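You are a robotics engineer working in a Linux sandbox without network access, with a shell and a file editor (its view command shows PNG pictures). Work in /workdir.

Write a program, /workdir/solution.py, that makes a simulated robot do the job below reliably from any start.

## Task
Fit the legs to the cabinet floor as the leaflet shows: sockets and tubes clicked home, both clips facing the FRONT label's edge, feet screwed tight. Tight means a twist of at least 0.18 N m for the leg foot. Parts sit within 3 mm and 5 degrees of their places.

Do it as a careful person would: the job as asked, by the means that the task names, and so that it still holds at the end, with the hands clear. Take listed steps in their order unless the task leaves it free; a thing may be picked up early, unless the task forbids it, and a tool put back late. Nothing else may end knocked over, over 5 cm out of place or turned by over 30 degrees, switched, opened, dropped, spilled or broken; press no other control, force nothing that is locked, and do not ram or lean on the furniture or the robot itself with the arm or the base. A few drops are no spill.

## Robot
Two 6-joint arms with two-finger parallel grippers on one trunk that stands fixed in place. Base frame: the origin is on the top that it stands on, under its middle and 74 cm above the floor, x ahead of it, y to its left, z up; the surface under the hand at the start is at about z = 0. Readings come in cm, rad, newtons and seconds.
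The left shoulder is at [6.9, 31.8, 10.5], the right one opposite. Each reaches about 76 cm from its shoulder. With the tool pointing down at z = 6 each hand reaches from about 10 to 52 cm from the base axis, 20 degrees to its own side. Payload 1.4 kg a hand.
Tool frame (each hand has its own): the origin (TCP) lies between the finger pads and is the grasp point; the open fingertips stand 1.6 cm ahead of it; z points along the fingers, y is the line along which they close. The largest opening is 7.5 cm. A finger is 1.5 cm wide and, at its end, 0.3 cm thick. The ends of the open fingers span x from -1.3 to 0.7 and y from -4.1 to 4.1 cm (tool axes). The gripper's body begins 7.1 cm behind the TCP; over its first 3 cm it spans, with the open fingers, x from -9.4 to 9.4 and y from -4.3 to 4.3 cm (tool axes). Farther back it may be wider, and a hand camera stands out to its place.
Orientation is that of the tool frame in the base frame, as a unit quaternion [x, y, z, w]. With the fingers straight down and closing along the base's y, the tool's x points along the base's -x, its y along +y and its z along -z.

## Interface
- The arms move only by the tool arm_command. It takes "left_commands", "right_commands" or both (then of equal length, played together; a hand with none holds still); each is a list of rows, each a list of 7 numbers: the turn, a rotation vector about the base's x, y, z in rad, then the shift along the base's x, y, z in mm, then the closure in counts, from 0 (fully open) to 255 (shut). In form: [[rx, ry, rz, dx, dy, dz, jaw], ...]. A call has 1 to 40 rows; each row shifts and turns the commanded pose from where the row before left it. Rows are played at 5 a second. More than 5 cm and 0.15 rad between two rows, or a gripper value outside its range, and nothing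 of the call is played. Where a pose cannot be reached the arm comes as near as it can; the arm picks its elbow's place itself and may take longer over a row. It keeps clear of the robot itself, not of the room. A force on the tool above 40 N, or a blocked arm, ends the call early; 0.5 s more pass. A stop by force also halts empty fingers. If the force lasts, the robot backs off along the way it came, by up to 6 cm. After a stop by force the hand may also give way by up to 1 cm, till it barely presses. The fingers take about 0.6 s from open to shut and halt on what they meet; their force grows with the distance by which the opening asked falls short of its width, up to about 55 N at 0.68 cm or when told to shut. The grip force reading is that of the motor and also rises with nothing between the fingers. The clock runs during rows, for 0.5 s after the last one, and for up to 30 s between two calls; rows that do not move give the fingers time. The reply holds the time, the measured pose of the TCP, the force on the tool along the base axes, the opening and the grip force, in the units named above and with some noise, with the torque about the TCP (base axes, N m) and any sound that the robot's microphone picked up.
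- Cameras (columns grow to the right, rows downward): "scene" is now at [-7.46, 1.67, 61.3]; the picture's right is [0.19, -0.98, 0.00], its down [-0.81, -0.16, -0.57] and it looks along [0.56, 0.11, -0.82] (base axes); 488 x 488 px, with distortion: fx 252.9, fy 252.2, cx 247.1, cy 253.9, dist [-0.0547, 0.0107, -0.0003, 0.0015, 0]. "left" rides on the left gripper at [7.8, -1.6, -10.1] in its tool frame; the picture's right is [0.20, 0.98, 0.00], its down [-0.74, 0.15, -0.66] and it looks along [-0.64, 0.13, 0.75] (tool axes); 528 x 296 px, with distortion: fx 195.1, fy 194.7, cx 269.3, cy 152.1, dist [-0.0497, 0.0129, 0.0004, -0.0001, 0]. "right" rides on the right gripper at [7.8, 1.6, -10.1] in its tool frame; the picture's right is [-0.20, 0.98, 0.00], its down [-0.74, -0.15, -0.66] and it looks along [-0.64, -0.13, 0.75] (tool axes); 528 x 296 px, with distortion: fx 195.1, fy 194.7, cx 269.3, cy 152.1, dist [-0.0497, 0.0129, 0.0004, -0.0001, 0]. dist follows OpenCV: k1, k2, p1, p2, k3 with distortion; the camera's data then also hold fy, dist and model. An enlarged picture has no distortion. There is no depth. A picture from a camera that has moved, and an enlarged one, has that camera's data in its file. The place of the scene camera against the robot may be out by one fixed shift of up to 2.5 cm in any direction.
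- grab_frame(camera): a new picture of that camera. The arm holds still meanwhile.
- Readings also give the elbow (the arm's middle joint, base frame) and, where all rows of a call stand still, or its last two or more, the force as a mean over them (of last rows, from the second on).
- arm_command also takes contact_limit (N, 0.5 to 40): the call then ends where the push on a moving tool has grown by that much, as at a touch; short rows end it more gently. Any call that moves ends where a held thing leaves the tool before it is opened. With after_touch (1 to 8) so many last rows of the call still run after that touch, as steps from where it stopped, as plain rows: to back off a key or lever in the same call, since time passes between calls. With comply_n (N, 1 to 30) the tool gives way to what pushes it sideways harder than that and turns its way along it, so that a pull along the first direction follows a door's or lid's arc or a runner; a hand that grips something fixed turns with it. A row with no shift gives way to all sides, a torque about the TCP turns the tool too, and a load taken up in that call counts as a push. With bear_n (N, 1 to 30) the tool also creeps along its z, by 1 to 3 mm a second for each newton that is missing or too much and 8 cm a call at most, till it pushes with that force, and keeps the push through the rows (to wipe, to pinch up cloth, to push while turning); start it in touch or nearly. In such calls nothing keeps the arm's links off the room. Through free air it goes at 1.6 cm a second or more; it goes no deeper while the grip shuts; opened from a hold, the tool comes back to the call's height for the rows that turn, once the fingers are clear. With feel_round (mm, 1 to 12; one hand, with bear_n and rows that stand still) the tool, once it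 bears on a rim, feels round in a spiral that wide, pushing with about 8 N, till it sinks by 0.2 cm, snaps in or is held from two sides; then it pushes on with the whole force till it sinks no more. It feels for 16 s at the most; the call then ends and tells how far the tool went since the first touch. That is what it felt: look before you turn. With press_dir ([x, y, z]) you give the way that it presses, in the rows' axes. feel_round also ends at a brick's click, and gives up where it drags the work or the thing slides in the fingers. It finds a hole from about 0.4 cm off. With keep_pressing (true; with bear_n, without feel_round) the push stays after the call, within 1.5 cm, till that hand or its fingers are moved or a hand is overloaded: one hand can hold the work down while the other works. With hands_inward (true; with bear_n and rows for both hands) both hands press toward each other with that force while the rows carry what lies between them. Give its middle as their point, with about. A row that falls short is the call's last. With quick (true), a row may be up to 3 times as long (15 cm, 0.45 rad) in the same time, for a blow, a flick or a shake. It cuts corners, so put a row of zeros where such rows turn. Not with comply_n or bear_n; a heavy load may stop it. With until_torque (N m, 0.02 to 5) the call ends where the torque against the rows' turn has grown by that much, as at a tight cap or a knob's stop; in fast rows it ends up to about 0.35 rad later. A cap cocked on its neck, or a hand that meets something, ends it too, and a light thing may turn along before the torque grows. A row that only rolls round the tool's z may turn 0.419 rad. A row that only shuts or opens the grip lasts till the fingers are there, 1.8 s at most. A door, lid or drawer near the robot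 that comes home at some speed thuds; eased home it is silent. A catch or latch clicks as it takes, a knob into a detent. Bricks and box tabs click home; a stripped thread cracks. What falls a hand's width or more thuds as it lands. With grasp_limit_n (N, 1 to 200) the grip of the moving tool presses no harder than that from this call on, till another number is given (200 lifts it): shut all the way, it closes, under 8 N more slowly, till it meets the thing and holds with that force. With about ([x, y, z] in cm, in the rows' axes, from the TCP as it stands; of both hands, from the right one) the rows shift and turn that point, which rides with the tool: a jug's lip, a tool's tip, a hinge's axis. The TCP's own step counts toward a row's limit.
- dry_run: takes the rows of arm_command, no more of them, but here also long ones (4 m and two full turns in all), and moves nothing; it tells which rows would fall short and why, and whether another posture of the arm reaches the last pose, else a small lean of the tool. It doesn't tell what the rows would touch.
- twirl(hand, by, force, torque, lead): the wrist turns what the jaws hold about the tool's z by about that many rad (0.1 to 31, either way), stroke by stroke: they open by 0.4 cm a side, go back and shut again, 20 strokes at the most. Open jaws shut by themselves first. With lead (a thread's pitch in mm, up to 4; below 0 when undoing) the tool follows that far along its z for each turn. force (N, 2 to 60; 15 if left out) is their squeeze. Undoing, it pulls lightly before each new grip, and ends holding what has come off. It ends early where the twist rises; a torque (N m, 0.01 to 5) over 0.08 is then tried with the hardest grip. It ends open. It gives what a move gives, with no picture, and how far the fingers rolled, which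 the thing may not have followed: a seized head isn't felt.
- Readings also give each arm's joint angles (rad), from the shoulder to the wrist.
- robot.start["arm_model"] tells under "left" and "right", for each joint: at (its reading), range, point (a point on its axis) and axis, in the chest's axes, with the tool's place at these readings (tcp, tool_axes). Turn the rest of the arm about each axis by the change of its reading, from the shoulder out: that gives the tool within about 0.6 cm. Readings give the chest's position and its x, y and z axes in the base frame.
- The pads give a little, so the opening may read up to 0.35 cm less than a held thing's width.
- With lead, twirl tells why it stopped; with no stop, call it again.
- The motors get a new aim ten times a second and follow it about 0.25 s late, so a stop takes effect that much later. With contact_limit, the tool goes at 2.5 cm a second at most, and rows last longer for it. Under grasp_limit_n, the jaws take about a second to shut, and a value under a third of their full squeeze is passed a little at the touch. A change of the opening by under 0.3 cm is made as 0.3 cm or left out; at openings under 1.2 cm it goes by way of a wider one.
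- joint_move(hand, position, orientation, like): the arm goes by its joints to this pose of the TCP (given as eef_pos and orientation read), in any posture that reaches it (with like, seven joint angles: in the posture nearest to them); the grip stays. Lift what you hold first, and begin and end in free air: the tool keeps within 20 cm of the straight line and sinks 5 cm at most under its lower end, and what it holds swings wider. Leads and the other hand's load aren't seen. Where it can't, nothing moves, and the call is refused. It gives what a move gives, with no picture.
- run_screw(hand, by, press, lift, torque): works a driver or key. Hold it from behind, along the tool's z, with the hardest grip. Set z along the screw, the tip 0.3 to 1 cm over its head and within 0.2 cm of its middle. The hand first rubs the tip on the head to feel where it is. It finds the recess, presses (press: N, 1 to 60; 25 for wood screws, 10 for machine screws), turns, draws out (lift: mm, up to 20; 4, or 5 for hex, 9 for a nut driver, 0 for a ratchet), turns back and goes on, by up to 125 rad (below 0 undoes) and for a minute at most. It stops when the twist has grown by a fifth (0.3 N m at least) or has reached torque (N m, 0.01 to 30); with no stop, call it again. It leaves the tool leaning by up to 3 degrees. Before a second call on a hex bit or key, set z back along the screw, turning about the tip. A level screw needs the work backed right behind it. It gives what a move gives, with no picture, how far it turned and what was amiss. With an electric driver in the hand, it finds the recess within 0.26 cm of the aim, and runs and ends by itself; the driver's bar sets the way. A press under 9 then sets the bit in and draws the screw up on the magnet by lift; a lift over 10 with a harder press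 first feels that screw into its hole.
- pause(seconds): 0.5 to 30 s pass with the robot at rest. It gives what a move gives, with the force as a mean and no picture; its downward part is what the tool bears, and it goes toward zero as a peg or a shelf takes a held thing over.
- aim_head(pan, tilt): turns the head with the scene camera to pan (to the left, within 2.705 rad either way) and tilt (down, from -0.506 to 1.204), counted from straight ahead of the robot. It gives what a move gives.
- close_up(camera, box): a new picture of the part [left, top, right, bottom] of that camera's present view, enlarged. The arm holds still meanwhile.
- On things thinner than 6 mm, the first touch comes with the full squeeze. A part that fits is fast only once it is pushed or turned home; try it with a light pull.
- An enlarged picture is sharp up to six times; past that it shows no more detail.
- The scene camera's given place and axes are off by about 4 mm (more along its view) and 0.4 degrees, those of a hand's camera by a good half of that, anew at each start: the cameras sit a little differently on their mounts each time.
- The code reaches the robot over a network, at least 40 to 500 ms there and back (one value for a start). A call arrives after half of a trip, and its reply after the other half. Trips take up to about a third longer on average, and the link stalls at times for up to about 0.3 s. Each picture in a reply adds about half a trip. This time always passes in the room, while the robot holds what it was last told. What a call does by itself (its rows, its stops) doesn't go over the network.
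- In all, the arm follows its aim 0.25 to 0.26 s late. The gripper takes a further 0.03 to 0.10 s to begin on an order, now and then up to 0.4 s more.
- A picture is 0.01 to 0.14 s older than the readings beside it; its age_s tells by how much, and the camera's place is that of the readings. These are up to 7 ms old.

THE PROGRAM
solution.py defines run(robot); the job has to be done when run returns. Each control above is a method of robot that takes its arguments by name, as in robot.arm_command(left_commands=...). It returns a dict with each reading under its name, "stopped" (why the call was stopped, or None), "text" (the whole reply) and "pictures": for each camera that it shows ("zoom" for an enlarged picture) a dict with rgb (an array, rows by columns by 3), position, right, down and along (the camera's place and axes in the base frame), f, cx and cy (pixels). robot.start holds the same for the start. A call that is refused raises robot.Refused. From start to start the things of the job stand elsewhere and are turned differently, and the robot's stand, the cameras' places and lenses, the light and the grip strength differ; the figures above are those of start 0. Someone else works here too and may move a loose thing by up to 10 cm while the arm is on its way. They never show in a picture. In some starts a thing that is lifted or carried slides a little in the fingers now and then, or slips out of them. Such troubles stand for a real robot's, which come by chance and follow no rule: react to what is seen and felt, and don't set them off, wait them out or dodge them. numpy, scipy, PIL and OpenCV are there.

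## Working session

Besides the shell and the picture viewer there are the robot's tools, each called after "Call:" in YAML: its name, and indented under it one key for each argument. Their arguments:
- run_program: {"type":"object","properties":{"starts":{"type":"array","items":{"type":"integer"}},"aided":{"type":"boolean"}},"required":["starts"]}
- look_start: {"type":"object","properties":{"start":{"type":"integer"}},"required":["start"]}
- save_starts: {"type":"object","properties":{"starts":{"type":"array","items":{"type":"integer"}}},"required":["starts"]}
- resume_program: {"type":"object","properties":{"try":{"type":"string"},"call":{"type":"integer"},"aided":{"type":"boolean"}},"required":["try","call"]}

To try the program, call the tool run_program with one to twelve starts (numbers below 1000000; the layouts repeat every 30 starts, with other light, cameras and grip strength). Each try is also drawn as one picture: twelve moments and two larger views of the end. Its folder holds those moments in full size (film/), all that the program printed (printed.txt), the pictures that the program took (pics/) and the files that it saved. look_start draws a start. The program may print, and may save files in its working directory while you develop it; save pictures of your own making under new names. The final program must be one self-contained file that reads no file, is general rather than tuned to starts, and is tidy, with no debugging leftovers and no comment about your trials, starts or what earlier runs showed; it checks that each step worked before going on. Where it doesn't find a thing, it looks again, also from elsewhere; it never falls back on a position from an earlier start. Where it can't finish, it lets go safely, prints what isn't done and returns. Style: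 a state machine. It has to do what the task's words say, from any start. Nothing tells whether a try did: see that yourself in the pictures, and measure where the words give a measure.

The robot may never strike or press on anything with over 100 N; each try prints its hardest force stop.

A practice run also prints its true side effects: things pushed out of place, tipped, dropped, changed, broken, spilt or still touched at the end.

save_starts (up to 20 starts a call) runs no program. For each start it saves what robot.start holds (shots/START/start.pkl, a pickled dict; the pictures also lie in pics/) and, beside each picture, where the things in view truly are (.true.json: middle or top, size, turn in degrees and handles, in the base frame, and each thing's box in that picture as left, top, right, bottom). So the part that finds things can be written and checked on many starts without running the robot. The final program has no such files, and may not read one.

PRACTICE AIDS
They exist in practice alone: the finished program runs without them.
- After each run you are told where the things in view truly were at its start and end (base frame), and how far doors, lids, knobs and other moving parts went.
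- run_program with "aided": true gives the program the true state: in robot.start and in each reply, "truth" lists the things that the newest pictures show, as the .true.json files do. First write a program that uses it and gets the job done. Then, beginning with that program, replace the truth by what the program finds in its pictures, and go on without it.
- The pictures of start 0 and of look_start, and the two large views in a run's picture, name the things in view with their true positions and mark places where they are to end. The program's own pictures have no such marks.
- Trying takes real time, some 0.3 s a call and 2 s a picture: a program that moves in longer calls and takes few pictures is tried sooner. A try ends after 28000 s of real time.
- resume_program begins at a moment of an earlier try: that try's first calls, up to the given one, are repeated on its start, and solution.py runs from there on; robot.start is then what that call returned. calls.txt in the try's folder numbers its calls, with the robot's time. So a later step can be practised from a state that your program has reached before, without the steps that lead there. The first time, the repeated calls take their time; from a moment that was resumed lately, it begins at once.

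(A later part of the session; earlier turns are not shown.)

```bash
cd /workdir; cat src/h_find.py src/j_eyes.py
```

```text
# ---------------------------------------------------------------- finding things in pictures

WORK_AREA = np.array([[-6.0, -95.0], [70.0, 95.0]])
MAP_SCALE = 3.0
PART_SCALE = 8.0


def resized(view, factor):
    rgb = cv2.resize(view.rgb, None, fx=factor, fy=factor, interpolation=cv2.INTER_AREA if factor < 1 else cv2.INTER_CUBIC)
    (f, fy), (cx, cy) = view.focal * factor, (view.centre + 0.5) * factor - 0.5
    right, down, along = view.pose.R.T
    return View(dict(rgb=rgb, right=right, down=down, along=along, position=view.pose.p, f=f, fy=fy, cx=cx, cy=cy, dist=view.dist))


def map_of(views, level):
    """The work area at one level as if seen from far above, pieced together from the views."""
    (near, right), (far, left) = WORK_AREA
    xs, ys = np.arange(far, near, -1 / MAP_SCALE), np.arange(left, right, -1 / MAP_SCALE)
    points = grid(xs, ys, [level]).reshape(len(xs), -1, 3)
    best = np.argmax([unit(points - view.pose.p) @ view.pose.axis for view in views], 0)
    rgb = np.choose(best[..., None], [view.sample(view.rgb, view.project(points)) for view in views])
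    return View(dict(rgb=rgb, right=-LEFT, down=-AHEAD, along=-UP, position=UP * (level + 1e4), f=1e4 * MAP_SCALE,
                     cx=left * MAP_SCALE, cy=far * MAP_SCALE))


def flat_slack(shift, yaw, height=0.0, tilt=0.0):
    return [shift, shift, height, tilt, tilt, yaw]


def guess_board(chart):
    """The board's rough pose, from its yellow face and the blue FRONT label on it."""
    warmth, greenness, _ = np.moveaxis(chart.colours - chart.wood, 2, 0)
    patches, count = ndimage.label(ndimage.binary_opening(warmth + 1.5 * greenness > 0.35, iterations=2))
    label, guesses = grid(*np.linspace(*FRONT_LABEL, 8).T, [0]), []
    for patch in 1 + np.nonzero(np.bincount(patches.ravel())[1:] > 450 * MAP_SCALE ** 2)[0]:
        outline = chart.on_level(np.argwhere(patches == patch)[:, ::-1], BOARD_TOP)
        middle, sides, angle = cv2.minAreaRect(outline[:, :2].astype(np.float32))
        if np.abs(np.sort(sides) - (26, 40)).max() < 5:
            yaw = math.radians(angle + 90 * (sides[0] > sides[1]))
            guesses += [upright([*middle, BOARD_TOP], yaw + flip) for flip in (0, np.pi)]
    blueness = [np.mean(chart.sample(warmth, chart.project(guess(label))) < -0.75) for guess in guesses]
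    return guesses[np.argmax(blueness)] if guesses and max(blueness) > 0.15 else None


def best_placed(view, shape, poses, reach, slack, screens=(), count=4):
    """Tries the shape near each of the poses and returns the pose that matches best, with its match."""
    starts = []
    for pose in poses:
        fit = Fit([view], [Body(shape, pose)], pose, slack, screens)
        starts += [(score, fit.motion_of(state) @ pose) for score, state in fit.starts(view, reach, 2)]
    fits = [Fit([view], [Body(shape, pose)], pose, slack, screens).refine() for _, pose in sorted(starts, key=lambda s: -s[0])[:count]]
    best = max(fits, key=lambda fit: fit.match, default=None)
    return (best.motion @ best.frame, best.match) if best else (None, 0.0)


def find_holder(views):
    middle = [*WORK_AREA.mean(0), HOLDER_TOP]
    poses = [upright(middle, yaw) for yaw in np.radians(np.arange(0, 90, 5))]
    pose, match = best_placed(map_of(views, HOLDER_TOP), HOLDER, poses, WORK_AREA[1, 1] * MAP_SCALE, flat_slack(200, 0.05), count=6)
    return pose if match > 0.35 else None


def find_leaflet(view, board):
    poses = [upright([x, board.p[1] + y, 0], yaw) for x, y, yaw in grid([42, 52, 62], [-15, -5, 5, 15], np.arange(-0.21, 0.22, 0.07))]
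    pose, match = best_placed(view, LEAFLET, poses, 9 * view.scale_at(poses[0].p), flat_slack(30, 0.05))
    return pose if match > 0.5 else None


class PartFinder:
    """Explains the patches of a picture that are grey, not wooden, by parts in their resting postures."""

    def __init__(self, view, world, screens, around):
        factor = PART_SCALE / view.scale_at(around)
        self.view = resized(view, min(factor, 1.5))
        self.world, self.screens = world, list(screens)
        warmth, greenness, brightness = np.moveaxis(self.view.colours, 2, 0)
        self.tone = brightness / self.view.wood[2]
        self.grey = (warmth < self.view.wood[0] - 0.19) & (warmth > -0.3) & (np.abs(greenness) < 0.25)
        self.hidden = np.zeros_like(self.grey)
        for screen in self.screens:
            if screen.shape not in (BOARD, HOLDER):
                self.hidden |= screen.silhouette(self.view, 4)
        printed = Body(BOARD_PRINT, world.board).silhouette(self.view) & ~self.on_board_face()
        self.open = self.grey & ~self.hidden & ~printed & ~self.wide_patches() & self.in_work_area()

    def ground(self, level):
        width, height = self.view.size
        return self.view.on_level(grid(np.arange(height), np.arange(width))[:, ::-1], level).reshape(height, width, 3)

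    def on_board_face(self):
        x, y, _ = np.moveaxis(self.world.board.inv()(self.ground(BOARD_TOP)), 2, 0)
        return (np.abs(x) < 12.7) & (np.abs(y) < 19.7) & ((np.abs(y) > 5.8) | (x > 4.3) | (np.abs(x + 4.65) < 4.35))

    def in_work_area(self):
        ground = self.ground(3.0)[..., :2]
        return ((ground > WORK_AREA[0]) & (ground < WORK_AREA[1])).all(2)

    def wide_patches(self):
        """Pale areas that are too wide for a part."""
        disc = cv2.getStructuringElement(cv2.MORPH_ELLIPSE, (int(7 * PART_SCALE) | 1,) * 2)
        pale = (self.grey & (self.tone > 1.1)).astype(np.uint8)
        return ndimage.binary_dilation(cv2.morphologyEx(pale, cv2.MORPH_OPEN, disc), iterations=4) & (self.tone > 1.0)

    def claim(self, part):
        covered = part.silhouette(self.view)
        self.screens.append(part)
        self.hidden |= covered
        self.open &= ~ndimage.binary_dilation(covered, iterations=4)

    def find(self, kinds, limit=25):
        found = []
        for _ in range(limit):
            density = cv2.GaussianBlur(self.open.astype(np.float32), (0, 0), 1.1 * PART_SCALE)
            row, column = np.unravel_index(np.argmax(density), density.shape)
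            if density[row, column] < 0.42:
                break
            part = self.explain(np.array([column, row]), kinds)
            if part:
                found.append(part)
                self.claim(part)
            self.open &= np.hypot(*(np.indices(density.shape) - np.array([row, column])[:, None, None])) > 1.5 * PART_SCALE
        return found

    def explain(self, seed, kinds):
        """The part that best accounts for the patch round this pixel, if any does."""
        near = tuple(slice(max(0, c - 8), c + 9) for c in seed[::-1])
        tones = self.tone[near][self.open[near]]
        kinds = [kind for kind in kinds if np.mean((tones > kind.tone[0]) & (tones < kind.tone[1])) > 0.15] if len(tones) else []
        best = None
        for rank in range(3):
            for part in [part for kind in kinds for part in self.starts(kind, kind.postures[rank], seed)]:
                self.polish(part)
                part.score -= 0.03 * rank
                if part.score > (best.score if best else 0.48):
                    best = part
            if best and best.score > 0.72:
                break
        return best

    def starts(self, kind, posture, seed):
        """Where near the seed the kind's edges match best in this posture, and where they do when it is turned round."""
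        height = posture(kind.shape.middle)[2]
        level = self.world.level(self.view.on_level(seed, height + BOARD_TOP))
        spot = self.view.on_level(seed, height + level) - UP * height
        reach = int(0.8 * kind.shape.radius * self.view.scale_at(spot))
        starts = []
        for yaw in np.arange(0, 6.2, np.pi / 14) if kind.has_yaw(posture) else [0.0]:
            part = Part(kind, upright(spot, yaw) @ posture)
            points, directions = seen_edges(self.view, [part], gap=3.0)
            if len(points) >= 25:
                scores = shift_scores(self.view, *edge_pixels(self.view, points, directions), reach, 1.5)
                scores += 0.3 * self.fill_scores(part, reach) - 0.3
                row, column = np.unravel_index(np.argmax(scores), scores.shape)
                pixel = seed + np.array([column, row]) - reach
                base = self.view.on_level(pixel, height + self.world.level(self.view.on_level(pixel, height + level))) - UP * height
                starts.append((scores[row, column], yaw, Part(kind, upright(base, yaw) @ posture)))
        starts = sorted((start for start in starts if start[0] > 0.07), key=lambda start: -start[0])
        turned = [start for start in starts if abs(wrap(start[1] - starts[0][1])) > 2.5]
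        return [start[2] for start in starts[:2] + turned[:1]]

    def fill_scores(self, part, reach):
        """How much of the part's outline is filled with unexplained grey, for each shift of up to reach pixels each way."""
        covered = part.silhouette(self.view).astype(np.float32)
        left, top, width, height = cv2.boundingRect(covered.astype(np.uint8))
        filled = np.pad(self.open + 0.7 * self.hidden, reach, constant_values=0.7).astype(np.float32)
        filled = filled[top:top + height + 2 * reach, left:left + width + 2 * reach]
        return cv2.matchTemplate(filled, covered[top:top + height, left:left + width], cv2.TM_CCORR) / covered.sum()

    def polish(self, part):
        """Fits the part closely and scores it by its edges and by how much of its outline has its colour."""
        slack = flat_slack(1.5, 0.2 if part.kind.has_yaw(part.pose) else 0, 0.25)
        fit = Fit([self.view], [part], Pose(None, part.middle), slack, self.screens).refine((7, 5, 3, 2))
        part.pose = fit.motion @ part.pose
        covered = part.silhouette(self.view, 1)
        inside = ndimage.binary_erosion(covered, iterations=2) & ~self.hidden
        whole = len(part.shape.edges(part.pose.inv()(self.view.pose.p), 0.3)[0])
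        shown = len(seen_edges(self.view, [part], self.screens, 0.3 * self.view.scale_at(part.middle))[0])
        crowded = any(screen.gap(part.corners).min() < -1.3 for screen in self.screens)
        if crowded or shown < 0.45 * whole or inside.sum() < 20:
            return
        low, high = part.kind.tone
        right_tone = low < np.median(self.tone[inside]) < high
        part.score = right_tone * fit.match * self.grey[inside].mean() ** 2 * min(1.0, shown / whole + 0.15)


def merged(world, parts):
    """The best of the sightings of each part, and no more parts than are still needed."""
    kept = []
    for part in sorted(parts, key=lambda part: -part.score):
        wanted = sum(seat.kind is part.kind and seat.state == "empty" for seat in world.seats)
        apart = all(other.gap(part.middle[None])[0] > 0.8 for other in kept)
        if apart and sum(other.kind is part.kind for other in kept) < wanted:
            kept.append(part)
    return kept

# ---------------------------------------------------------------- looking

LOCAL_SLACK = [0.6, 0.6, 0.6, 0.02, 0.02, 0.02]


class Eyes:
    """The three cameras. What a hand's camera finds is given in that arm's own reckoning of where it is."""

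    def __init__(self, link, arms, world):
        self.link, self.arms, self.world = link, arms, world
        self.head_shift, self.head_error = np.zeros(3), Pose()
        self.wide = {camera: link.picture(camera) for camera in ("scene", *HANDS)}
        for side, arm in arms.items():
            told = Pose(Rotation.from_quat(arm.read("orientation")).as_matrix(), arm.read("eef_pos"))
            arm.mount = told.inv() @ self.wide[side].told

    def placed(self, camera, view):
        arm = self.arms.get(camera)
        view.pose = arm.pose @ arm.mount @ arm.mount_error if arm else view.told.shifted(self.head_shift) @ self.head_error
        return view

    def look(self, camera):
        self.wide[camera] = self.placed(camera, self.link.picture(camera))
        return self.wide[camera]

    def zoom(self, camera, point, radius):
        wide = self.placed(camera, self.wide[camera])
        half = min(radius * wide.scale_at(point), wide.size.min() / 2 - 1)
        middle = np.clip(wide.project(point), half, wide.size - half)
        return self.placed(camera, self.link.picture(camera, [*(middle - half), *(middle + half)]))

    def face(self, point):
        """Turns the head toward a point and takes a picture."""
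        x, y, z = point - self.wide["scene"].told.p * [1, 0, 1]
        self.link.call("aim_head", pan=math.atan2(y, x), tilt=min(1.2, math.atan2(-z, math.hypot(x, y))))
        return self.look("scene")

    def fingers(self, arm, margin=0.3):
        return Body(gripper_shape(arm.width, margin), arm.pose)

    def robot_bodies(self):
        return POLE + [body for arm in self.arms.values()
                       for body in (*arm_base(arm.kin), *arm_links(arm.kin, arm.angles), self.fingers(arm, 0.5))]

    def screens(self, arm, point, without=None):
        """The fingers, and what stands near enough to the point to hide it from the hand's camera."""
        near = [body for body in self.world.bodies(without) if np.linalg.norm(body.middle - point) < 22 and body.shape.radius < 8]
        return [self.fingers(arm), *near]

    def part(self, arm, part, without=None):
        """Where a part that is expected under the hand is, and how well it matches."""
        view = self.zoom(arm.side, part.middle, part.shape.radius + 2.5)
        has_yaw = part.kind.has_yaw(part.pose)
        fit = Fit([view], [part], Pose(None, part.middle), flat_slack(1.5, 0.15 * has_yaw, 0.5, 0.015),
                  self.screens(arm, part.middle, without or part))
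        fit.search(2 * view.scale_at(part.middle), [[0, 0, 0, 0, 0, yaw] for yaw in ([0, -0.15, 0.15] if has_yaw else [0])])
        return fit.motion @ part.pose, fit.match * (fit.count > 50)

    def parts(self, arm, kinds, around, without=None):
        """The parts in the hand's whole picture that are not known yet."""
        view = self.look(arm.side)
        finder = PartFinder(view, self.world, self.world.assembly() + self.world.furniture() + self.robot_bodies(), around)
        for part in self.world.parts:
            if part is not without:
                finder.claim(part)
        return [part for part in finder.find(kinds, 10) if np.linalg.norm(part.middle - view.pose.p) < 50]

    def held(self, arm, kind, hold):
        """The held part's pose in the tool's frame."""
        part = Body(kind.shape, arm.pose @ hold)
        view, fingers = self.zoom(arm.side, part.middle, kind.shape.radius + 1.2), [self.fingers(arm, 0.15)]
        scale, skew = view.scale_at(part.middle), 0.02 if kind.round else 0.06
        fit = Fit([view], [part], arm.pose, [0.5, 0.3, 0.5, skew, 0.08, skew], fingers).search(0.7 * scale)
        if fit.match < 0.62:
            slid = Fit([view], [part], arm.pose, [1.5, 0.3, 1.5, skew, 0.3, 3 * skew], fingers)
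            slid.search(2.2 * scale, [[0, 0, 0, 0, lean, 0] for lean in np.arange(-0.6, 0.61, 0.12)], count=6, reaches=(12, 8, 5, 3, 2))
            fit = slid if slid.match > fit.match + 0.04 else fit
        if fit.match < 0.4:
            raise Trouble(f"the {kind.name} in the {arm.side} hand cannot be made out")
        return arm.pose.inv() @ fit.motion @ part.pose

    def site(self, arm, point, screens=(), without=None):
        """The motion that takes the board and its legs to where the hand sees them, or None."""
        views = [self.look(arm.side), self.zoom(arm.side, point, 6.5)]
        screens = [self.fingers(arm, 0.4), *screens, *self.world.parts]
        for reach, slack, yaws in ((12, LOCAL_SLACK, [0]), (70, flat_slack(4, 0.15, 0.6, 0.02), np.arange(-0.2, 0.21, 0.04))):
            fit = Fit(views, self.world.assembly(without), Pose(None, point), slack, screens)
            fit.search(reach, [[0, 0, 0, 0, 0, yaw] for yaw in yaws], count=2 if reach < 20 else 5, reaches=(6, 4, 3, 2))
            if fit.match > 0.6 and fit.count > 80:
                return fit.motion
        return None

    def seated(self, view, seat, site, screens):
        """How high over its home a seat's part is seen, how far it is turned, and how well it matches."""
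        kind, home, best = seat.kind, site @ self.world.board @ seat.home, (0.0, 0.0, 0.0)
        screens = [body.moved(site) for body in self.world.assembly(seat)] + list(screens)
        for height, yaw in grid(np.unique([0, kind.loose / 2, kind.loose]), [0] if kind.round else [0, -0.2, 0.2, -0.45, 0.45]):
            fit = Fit([view], [Body(kind.shape, home)], home, [0.06, 0.06, 1.0, 0.01, 0.01, 0.5 * (not kind.round)], screens)
            fit.state = np.array([0, 0, height, 0, 0, yaw])
            fit.refine((10, 6, 4, 3, 2))
            best = max(best, (fit.match * (fit.count > 25), fit.state[2], fit.state[5]))
        return best[1], best[2], best[0]
```

```bash
cd /workdir; cat src/i_plan.py
```

```text
# ---------------------------------------------------------------- planning

POINTING_DOWN = np.diag([-1.0, 1, -1])
HOVER = 5.0
SPINS = np.radians(np.arange(0, 360, 15))
LEANS = np.radians([*range(-165, -50, 15), -52, -44, -36, -28, -20, -10, 0, 10, 20, 28, 36, 44, 52, *range(60, 181, 15)])
REGRIP_COST, SET_DOWN_COST, NO_WAY = 1.8, 3.0, 1e3


def tool_turn(heading, lean, roll=0.0):
    """The tool pointing down, but leaning toward a heading."""
    return turn_about(UP, heading) @ turn_about(LEFT, -np.asarray(lean)) @ turn_about(UP, roll) @ POINTING_DOWN


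def finger_points():
    """Points on the outside of one finger, each with the room that it needs."""
    points = []
    for z in (1.55, 0.5, -0.7, -2.0, -3.3, -4.6, -6.0):
        back, thickness = max(-5.5, 0.85 * z - 1.85), min(2.7, 0.95 - 0.38 * z)
        for x in np.linspace(back, min(0.75, 2.1 - z), 2 + int(-back / 1.7)):
            points += [(x, y, z, 0.45 - 0.08 * z) for y in (0, thickness)]
    return np.array(points)


FINGER_POINTS = finger_points()
BODY_POINTS = np.vstack([grid(np.linspace(-9.4, 1, 5), np.linspace(-4.4, 4.4, 4), [-7.1], [1.1]),
                         grid([-9.4, -4.4, 1], [-4.4, 0, 4.4], [-10.1], [1.2]), grid([-4.4], [0], [-13, -17], [5.8]),
                         grid([1.5, 4.5], [0], [-12.0], [2.4]), grid([8.2], [-1.4, 1.4], [-10.5], [2.8])])


def opening_for(width, cramped=False):
    return np.minimum(FULL_OPENING, width + (1.4 if cramped else 2.5))


def hand_points(openings):
    """For each opening, the points of the hand in the tool's frame, each with the room that it needs."""
    finger = FINGER_POINTS + np.multiply.outer(np.asarray(openings) / 2, [0, 1, 0, 0])[:, None]
    return np.concatenate([finger, finger * [1, -1, 1, 1], np.tile(BODY_POINTS, (len(finger), 1, 1))], 1)


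class Take(NamedTuple):
    """How an arm takes a part: the tool's pose in the part's frame, the width held, and the opening to come with."""
    arm: Arm
    tool: Pose
    width: float
    opening: float


class Grasps:
    """All ways to hold a kind of part: the tool's poses in the part's frame.
    Grasps of one family differ only by the part's symmetry."""

    def __init__(self, kind):
        rows = np.array([(spin, lean, *grip, number * len(LEANS) + index) for number, grip in enumerate(kind.grips)
                         for index, lean in enumerate(LEANS) for spin in ([np.pi / 2, -np.pi / 2] if grip.aside else SPINS)])
        spin, lean, height, width, cost, aside, ahead, family = rows.T
        tools = Pose(tool_turn(spin, lean), np.c_[aside, 0 * aside, height]) @ Pose(None, -np.outer(ahead, UP))
        free = np.ones(len(rows), bool)
        for spare in (0.5, 1.2, 2.5):
            points = hand_points(width + spare)
            gaps = kind.shape.gap(tools(points[..., :3]).reshape(-1, 3)).reshape(len(rows), -1)
            free &= (gaps - np.minimum(points[..., 3] - 0.3, np.where(points[..., 2] > -7.05, 0.15, 1))).min(1) > 0
        self.tools, self.widths = tools[free], width[free]
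        self.costs = (cost + 0.4 * np.sin(lean / 2) ** 2)[free]
        self.families = np.unique(family[free], return_inverse=True)[1] if kind.round else np.arange(free.sum())

    def take(self, arm, number, cramped=False):
        return Take(arm, self.tools[number], self.widths[number], opening_for(self.widths[number], cramped))

    def by_family(self, costs):
        best = np.full(self.families.max() + 1, NO_WAY)
        np.minimum.at(best, self.families, costs)
        return best


grasps_of = cache(Grasps)


class Surroundings:
    """What one arm has to keep clear of. A margin below 0 lets it work in cramped places."""

    def __init__(self, arm, bodies, floor=0.0, margin=0.0):
        self.arm, self.bodies, self.floor, self.margin = arm, list(bodies), floor, margin

    def gaps(self, points, needs):
        """The room that is left round each point, up to a few cm."""
        gaps = np.minimum(points[:, 2] - self.floor + 0.2, WORK_AREA[1, 0] - points[:, 0]) - needs
        low, high = points.min(0), points.max(0)
        for body in self.bodies:
            middle, reach = body.middle, body.shape.radius + 3 + max(0, self.margin)
            if np.linalg.norm(middle - np.clip(middle, low, high)) < reach + 6:
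                away = points - middle
                near = np.nonzero(np.einsum("ni,ni->n", away, away) < (reach + needs) ** 2)[0]
                margin = -0.2 if body.shape in (BOARD, HOLDER) else self.margin
                kept = np.maximum(needs[near] + margin, -0.3 if body.shape is LEAFLET else 0.1)
                gaps[near] = np.minimum(gaps[near], body.gap(points[near]) - kept)
        return gaps

    def clearance(self, q, openings, load=None):
        """The least room that is left round the arm, for each set of joint angles."""
        joints, _, tools = self.arm.kin.chain(q)
        base, shoulder, elbow, knuckle, wrist = (joints[:, k, None] for k in range(5))
        hand = hand_points(np.broadcast_to(openings, len(q)))
        if load is not None:
            hand = np.concatenate([hand, np.tile(load, (len(q), 1, 1))], 1)
        points, needs = tools(hand[..., :3]), hand[..., 3]
        root, upper = base * [1, 1, 0], unit(elbow - shoulder)
        along = np.clip(((points - shoulder) * upper).sum(-1, keepdims=True), 0, UPPER_ARM)
        own = np.minimum(np.linalg.norm(points - shoulder - along * upper, axis=-1) - 4.6,
                         np.linalg.norm(points - root - UP * np.clip(points[..., 2:], 0, 11), axis=-1) - 5.2) - needs
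        shares = np.linspace(0, 1, 5)[:, None]
        links = np.concatenate([shoulder + shares[2:] * (elbow - shoulder), elbow + shares[1:] * (knuckle - elbow), wrist], 1)
        points, needs = np.concatenate([points, links], 1), np.c_[needs, np.full(links.shape[:2], 6.0)]
        gaps = self.gaps(points.reshape(-1, 3), needs.ravel()).reshape(needs.shape)
        reach_out = ((wrist - base)[:, 0, :2] * np.c_[np.cos(q[:, 0]), np.sin(q[:, 0])]).sum(1)
        return np.minimum(np.minimum(gaps.min(1), own.min(1) + 0.5), reach_out - 6.5)

    def visit_costs(self, tools, widths, rise=HOVER):
        """How awkward it is to come straight down to each of the tool poses and to leave again, with the fingers open."""
        costs = np.full(len(tools.p), NO_WAY)
        lean, slant = np.arccos(np.clip(-tools.axis[:, 2], -1, 1)), np.abs(tools.R[:, 2, 1])
        at = np.nonzero((lean < 0.95) & (slant < 0.3))[0]
        levels = [self.arm.solve(tools.R[at], tools.p[at] + UP * height) for height in (0, rise / 2, rise)]
        room = np.min([level[1] for level in levels], 0)
        keep = room > 0.03
        at, room, angles = at[keep], room[keep], [level[0][keep] for level in levels]
        widths, clear = np.broadcast_to(widths, len(costs))[at], np.full(len(at), 9.0)
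        for q in angles:
            free = clear >= 0
            if free.any():
                clear[free] = np.minimum(clear[free], self.clearance(q[free], opening_for(widths[free], self.margin < 0)))
        cost = (0.9 * lean[at] ** 2 + 0.8 * np.maximum(0, 1 - room / 0.15) ** 2 + 0.9 * np.maximum(0, 1 - clear / 1.2) ** 2
                + 2 * slant[at] + 0.04 * angles[0][:, 5] ** 2)
        costs[at] = np.where(clear >= 0, cost, NO_WAY)
        return costs

    def lifted(self, q, height):
        """Joint angles that hold the tool so much higher, leaning outward as far as that takes."""
        try:
            return self.arm.angles_for(self.arm.kin.forward(q).shifted(UP * height), 1.2) if height else q
        except Trouble:
            return q

    def route(self, goal, opening, load=None):
        """A quick way to the goal's joint angles that keeps well clear of everything."""
        start, heights = self.arm.angles, (0, 4, 9, 15)
        ups, downs = ([self.lifted(q, height) for height in heights] for q in (start, goal))
        tucked = [np.array([q[0], -0.1, 1.6, 1.3, 0, q[5]]) for q in (start, goal)]
        ways = [[start, up, down, goal] for up in ups for down in downs]
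        ways += [[start, ups[k], *middle, downs[k], goal] for k in (0, 2) for middle in (tucked, tucked[:1], tucked[1:])]
        paths = [self.arm.rows_through(way) for way in ways]
        samples = [np.vstack([path, (path + np.vstack([start, path[:-1]])) / 2]) for path in paths]
        least = min(0, *self.clearance(np.array([start, goal]), opening, load)) - 0.25
        best, best_cost = None, np.inf
        for path, sample in sorted(zip(paths, samples), key=lambda pair: len(pair[0])):
            if len(path) < best_cost:
                clear = self.clearance(sample, opening, load)
                cost = len(path) + 0.6 * (np.maximum(0, 2.5 - clear) ** 2).sum()
                if clear.min() > least and cost < best_cost:
                    best, best_cost = path, cost
        if best is None:
            raise Trouble(f"there is no free way for the {self.arm.side} arm")
        return best


def press_levers(arm, tools):
    """The longest lever, in cm, that a downward push of each tool pose has on the weak wrist joints."""
    joints, axes, _ = arm.kin.chain(arm.solve(tools.R, tools.p)[0])
    return np.abs(np.cross(axes, tools.p[..., None, :] - joints)[..., 3:, 2]).max(-1)


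def can_press(arm, tools, spare=0.0):
    return (press_levers(arm, tools) < 10.5 + 25 * spare) & (-tools.axis[..., 2] > math.cos(0.53 + spare))


class Planner:
    """Chooses arms, grasps and places where a part can be set down and taken anew."""

    def __init__(self, world, arms):
        self.world, self.arms = world, arms

    def around(self, arm, without=None, extra=(), **options):
        other = next(other for other in self.arms.values() if other is not arm)
        parked = arm_base(other.kin) + arm_links(other.kin, other.rest_angles)
        parked.append(Body(PARKED_HAND, other.kin.forward(other.rest_angles)))
        plate = arm_base(arm.kin)[0]
        return Surroundings(arm, [*self.world.bodies(without), *extra, *parked, plate, *POLE, HEAD], **options)

    def take_costs(self, arm, part, without=None, cramped=False):
        grasps, around = grasps_of(part.kind), self.around(arm, without or part, [part], margin=-1.2 * cramped)
        return around.visit_costs(part.pose @ grasps.tools, grasps.widths) + grasps.costs

    def seat_costs(self, arm, seat, tools, widths, without=None):
        """The cost of putting a part into its seat for each of the tool's poses in the part's frame."""
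        kind, pose = seat.kind, self.world.board @ seat.pose
        tools = pose @ tools
        costs = self.around(arm, without).visit_costs(tools, widths, max(HOVER, kind.depth + 2))
        at = np.nonzero(costs < NO_WAY)[0]
        if kind in (SOCKET, TUBE) and len(at):
            costs[at] += np.where(can_press(arm, tools[at]), 0.008 * press_levers(arm, tools[at]) ** 2, REGRIP_COST)
        return costs

    def stands(self, part, posture):
        """Free places, in one posture, within reach of the arms."""
        kind, world = part.kind, self.world
        others = [body for body in world.bodies(part) if body.shape is not BOARD] + POLE
        others += [body for arm in self.arms.values() for body in arm_base(arm.kin)]
        spots = grid(np.arange(12, 50, 6.0), np.arange(-48, 49, 6.0), [0.0])
        on_board = world.board.inv()(spots)[:, :2]
        inset = (np.array([13, 20]) - np.abs(on_board)).min(1)
        off_holes = np.linalg.norm(on_board[:, None] - HOLES[:, :2], axis=2).min(1)
        size = kind.shape.radius if kind.has_yaw(posture) else 3.0
        spots[:, 2] = BOARD_TOP * (inset > 0)
        free = ((inset > size + 1) & (off_holes > size + 3) | (inset < -size - 3)) & (np.abs(on_board[:, 1]) < 42)
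        free &= np.min([body.gap(spots + UP * height) for body in others for height in (0.5, 3)], 0) > size + 3
        yaws = np.arange(0, 6.2, np.pi / 6) if kind.has_yaw(posture) else [0.0]
        spots = spots[free][np.argsort(np.linalg.norm(spots[free] - [26, 0, 0], axis=1))]
        return [upright(spot, yaw) @ posture for spot in spots[:10 if len(yaws) > 1 else 30] for yaw in yaws]

    def family_costs(self, kind, costs_of):
        return np.concatenate([grasps_of(kind).by_family(costs_of(arm)) for arm in self.arms.values()])

    def direct_costs(self, seat, without=None):
        grasps = grasps_of(seat.kind)
        return self.family_costs(seat.kind, lambda arm: self.seat_costs(arm, seat, grasps.tools, grasps.widths, without))

    def stand_values(self, part, seat, postures):
        """Stands for the part, the cost of each grasp family there, and the cost of all that is left to do from there."""
        stands = [pose for posture in postures for pose in self.stands(part, posture)]
        costs = np.array([self.family_costs(part.kind, lambda arm: self.take_costs(arm, Part(part.kind, pose), part))
                          for pose in stands]).reshape(len(stands), -1)
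        onward = self.direct_costs(seat, part)
        for _ in range(3):
            values = SET_DOWN_COST + (costs + onward).min(1, initial=NO_WAY)
            onward = np.minimum(onward, (costs + values[:, None]).min(0, initial=NO_WAY))
        return stands, costs, values

    def choose_part(self, seat):
        """The part for this seat, so that as many parts as can be go straight into their seats."""
        kind = seat.kind
        parts = [part for part in self.world.parts if part.kind is kind]
        seats = [seat] + [s for s in self.world.seats if s.kind is kind and s.state == "empty" and s is not seat]
        take = np.array([self.family_costs(kind, lambda arm: self.take_costs(arm, part)) for part in parts])
        put = np.array([self.direct_costs(s) for s in seats])
        costs = np.minimum((take[:, None] + put).min(2), SET_DOWN_COST + 2 + np.minimum(take.min(1), 2)[:, None])
        costs[:, 0] += take.min(1) * (take.min(1) >= NO_WAY) - 10
        rows, columns = linear_sum_assignment(costs)
        return parts[rows[columns == 0][0]] if 0 in columns else parts[0]

    def plan_pick(self, part, seat, cramped=False):
        """How to take the part for a seat, and where to set it down first, if that is needed."""
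        grasps = grasps_of(part.kind)
        take = {arm: self.take_costs(arm, part, cramped=cramped) for arm in self.arms.values()}
        first = self.family_costs(part.kind, take.get)
        total, stand = first + self.direct_costs(seat, part), None
        for count in (1, 2):
            if first.min() < NO_WAY and total.min() > (SET_DOWN_COST + 1.5 + first.min() if count == 1 else NO_WAY):
                stands, costs, values = self.stand_values(part, seat, part.kind.postures[:count])
                by_way = first + costs + values[:, None]
                if by_way.min(initial=NO_WAY) < total.min():
                    best = np.argmin(by_way.min(1))
                    total, stand = by_way[best], stands[best]
        if total.min() >= NO_WAY and not cramped:
            return self.plan_pick(part, seat, True)
        if total.min() >= NO_WAY:
            raise Trouble(f"no hand can bring the {part.kind.name} at {part.middle.round(1)} to its seat")
        number, family = divmod(np.argmin(total), len(total) // 2)
        arm = list(self.arms.values())[number]
        return grasps.take(arm, np.argmin(take[arm] + NO_WAY * (grasps.families != family)), cramped), stand

    def plan_put(self, arm, part, hold, width, seat=None, stand=None):
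        """The best pose of the tool to put the held part into its seat or on the stand, or None."""
        tools = upright(np.zeros(3), SPINS if part.kind.round else np.zeros(1)) @ hold.inv()
        if seat:
            pose, costs = self.world.board @ seat.pose, self.seat_costs(arm, seat, tools, width)
        else:
            pose, costs = stand, self.around(arm).visit_costs(stand @ tools, width)
        tools = pose @ tools
        costs += 0.05 * np.abs(arm.solve(tools.R, tools.p)[0][:, 5] - arm.angles[5])
        return tools[np.argmin(costs)] if costs.min() < NO_WAY else None

    def plan_set_down(self, arm, part, hold, width, seat):
        """The tool's pose and the stand, to set a held part down where the rest is easiest."""
        for count in (1, 2, 3):
            stands, _, values = self.stand_values(part, seat, part.kind.postures[:count])
            for k in np.argsort(values):
                tool = self.plan_put(arm, part, hold, width, stand=stands[k]) if values[k] < NO_WAY or count == 3 else None
                if tool:
                    return tool, stands[k]
        raise Trouble(f"there is no place to set the {part.kind.name} down")

    def plan_regrip(self, seat, pose):
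        """How to take a part anew where it sits, to push or turn it home."""
        grasps, options = grasps_of(seat.kind), []
        for arm in self.arms.values():
            costs = self.take_costs(arm, Part(seat.kind, pose), seat) + self.seat_costs(arm, seat, grasps.tools, grasps.widths, seat)
            if seat.kind is not CLIP:
                costs += NO_WAY * ~can_press(arm, pose @ grasps.tools)
            options.append((costs.min(), arm, np.argmin(costs)))
        cost, arm, number = min(options, key=lambda option: option[0])
        if cost >= NO_WAY:
            raise Trouble(f"no hand can get at {seat}")
        return grasps.take(arm, number)

    def plan_strokes(self, seat):
        """The arm and the lean of its tool, and the headings between which it can turn a foot farthest."""
        grip, options, step = FOOT.grips[0], [], math.radians(6)
        headings, centre = np.arange(0, 6.2, step), (self.world.board @ seat.home)(UP * (grip.height + FOOT.loose / 2))
        for arm in self.arms.values():
            around = self.around(arm, seat)
            for lean in np.radians([0, 6, 12, 18, 24, 30]):
                tools = Pose(tool_turn(headings, lean), centre)
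                free = (around.visit_costs(tools, grip.width, 1.0) < NO_WAY) & (arm.solve(tools.R, tools.p)[1] > 0.06)
                runs = [np.argmin(np.append(np.roll(free, -k), False)) for k in range(len(free))]
                sweep = min(max(runs) - 1, 42) * step
                options.append((sweep * (1 - lean), arm, lean, headings[np.argmax(runs)], sweep))
        _, arm, lean, first, sweep = max(options, key=lambda option: option[0])
        if sweep < 0.3:
            raise Trouble(f"no hand can turn {seat}")
        return arm, lean, first + sweep, first

    def calibration_tour(self, arm, around, count=6):
        """Postures, as unlike as can be, in which the hand's camera sees most of the board."""
        q, cameras = outlooks(arm)
        seen = in_sight(cameras, self.world.board(grid([-11, -4, 4, 11], np.linspace(-18, 18, 6), [0])), 45).mean(1)
        q = q[seen > min(0.7, 0.8 * seen.max())]
        q = q[around.clearance(q, FULL_OPENING) > 0.5]
        if len(q) < count:
            raise Trouble(f"the {arm.side} hand cannot look at the cabinet floor")
        scaled, chosen = q * [2, 2, 2, 1, 1, 0.6], [np.argmin(np.abs(q - np.median(q, 0)).sum(1))]
        while len(chosen) < count:
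            chosen.append(np.argmax(np.linalg.norm(scaled[:, None] - scaled[chosen], axis=2).min(1)))
        return q[chosen[:1] + sorted(chosen[1:], key=lambda k: q[k, 5])]

    def next_outlook(self, unseen, busy_arm):
        """The arm and the posture from which a hand's camera sees most of what has not been seen."""
        options = []
        for arm in self.arms.values():
            q, cameras = outlooks(arm)
            gains = in_sight(cameras, unseen.spots, 36) @ unseen.weights * (1.0 if arm is busy_arm else 0.8)
            best = np.argsort(-gains)[:150]
            for k in best[self.around(arm, floor=10.0).clearance(q[best], FULL_OPENING) > 0.5][:40]:
                screens = arm_base(arm.kin) + arm_links(arm.kin, q[k])[:1]
                options.append((unseen.weights @ unseen.seen_from(cameras.p[k], screens, cameras[k]) * (1.0 if arm is busy_arm else 0.8), arm, q[k]))
        if not options:
            raise Trouble("no hand can look further")
        return max(options, key=lambda option: option[0])[1:]


class Unseen:
    """Spots on the table, each weighted by how likely it is that a part there has been overlooked."""

    def __init__(self, world):
        self.world = world
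        spots = grid(np.arange(-2, 64, 4.0), world.board.p[1] + np.arange(-60, 56, 4.0), [3.0])
        self.spots = spots[Body(LEAFLET, world.leaflet).gap(spots) > 1]
        self.weights = np.ones(len(self.spots))

    def seen_from(self, eye, screens, camera=None):
        """Which spots, with the room for a part round them, are in full view."""
        around = (self.spots[:, None] + grid([-2, 2], [-2, 2], [0])).reshape(-1, 3)
        seen = unhidden(eye, around, self.world.bodies() + list(screens)).reshape(-1, 4).all(1)
        return seen & in_sight(camera, self.spots, 36) if camera else seen

    def strike(self, eye, screens, camera=None):
        self.weights[self.seen_from(eye, screens, camera)] *= 0.04
        if camera:
            self.weights[in_sight(camera, self.spots, 36)] *= 0.6
        for body in screens + self.world.bodies():
            self.weights[body.gap(self.spots) < 0.5] = 0


def outlooks(arm):
    """Joint angles from which the hand's camera looks down on the table, and the camera's poses there."""
    heading, radius, height, lean, roll = grid(np.arange(-1.8, 1.81, 0.2), [15, 21, 27, 33, 39], [17, 23], [-0.3, 0, 0.3, 0.6],
                                               np.arange(-1.8, 1.81, 0.6)).T
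    tools = Pose(tool_turn(heading, lean, roll), np.c_[radius * np.cos(heading), radius * np.sin(heading), height] + arm.kin.base * [1, 1, 0])
    q, room = arm.solve(tools.R, tools.p)
    return q[room > 0.12], tools[room > 0.12] @ arm.mount


def in_sight(cameras, points, farthest):
    """For each camera pose, which of the points lie well inside its picture and beside the fingers."""
    x, y, z = np.moveaxis(cameras.inv()(points), -1, 0)
    return (np.abs(x) < 1.1 * z) & (np.abs(y) < 0.65 * z) & ((y < 0.1 * z) | (np.abs(x) > 0.7 * z)) & (z < farthest)
```

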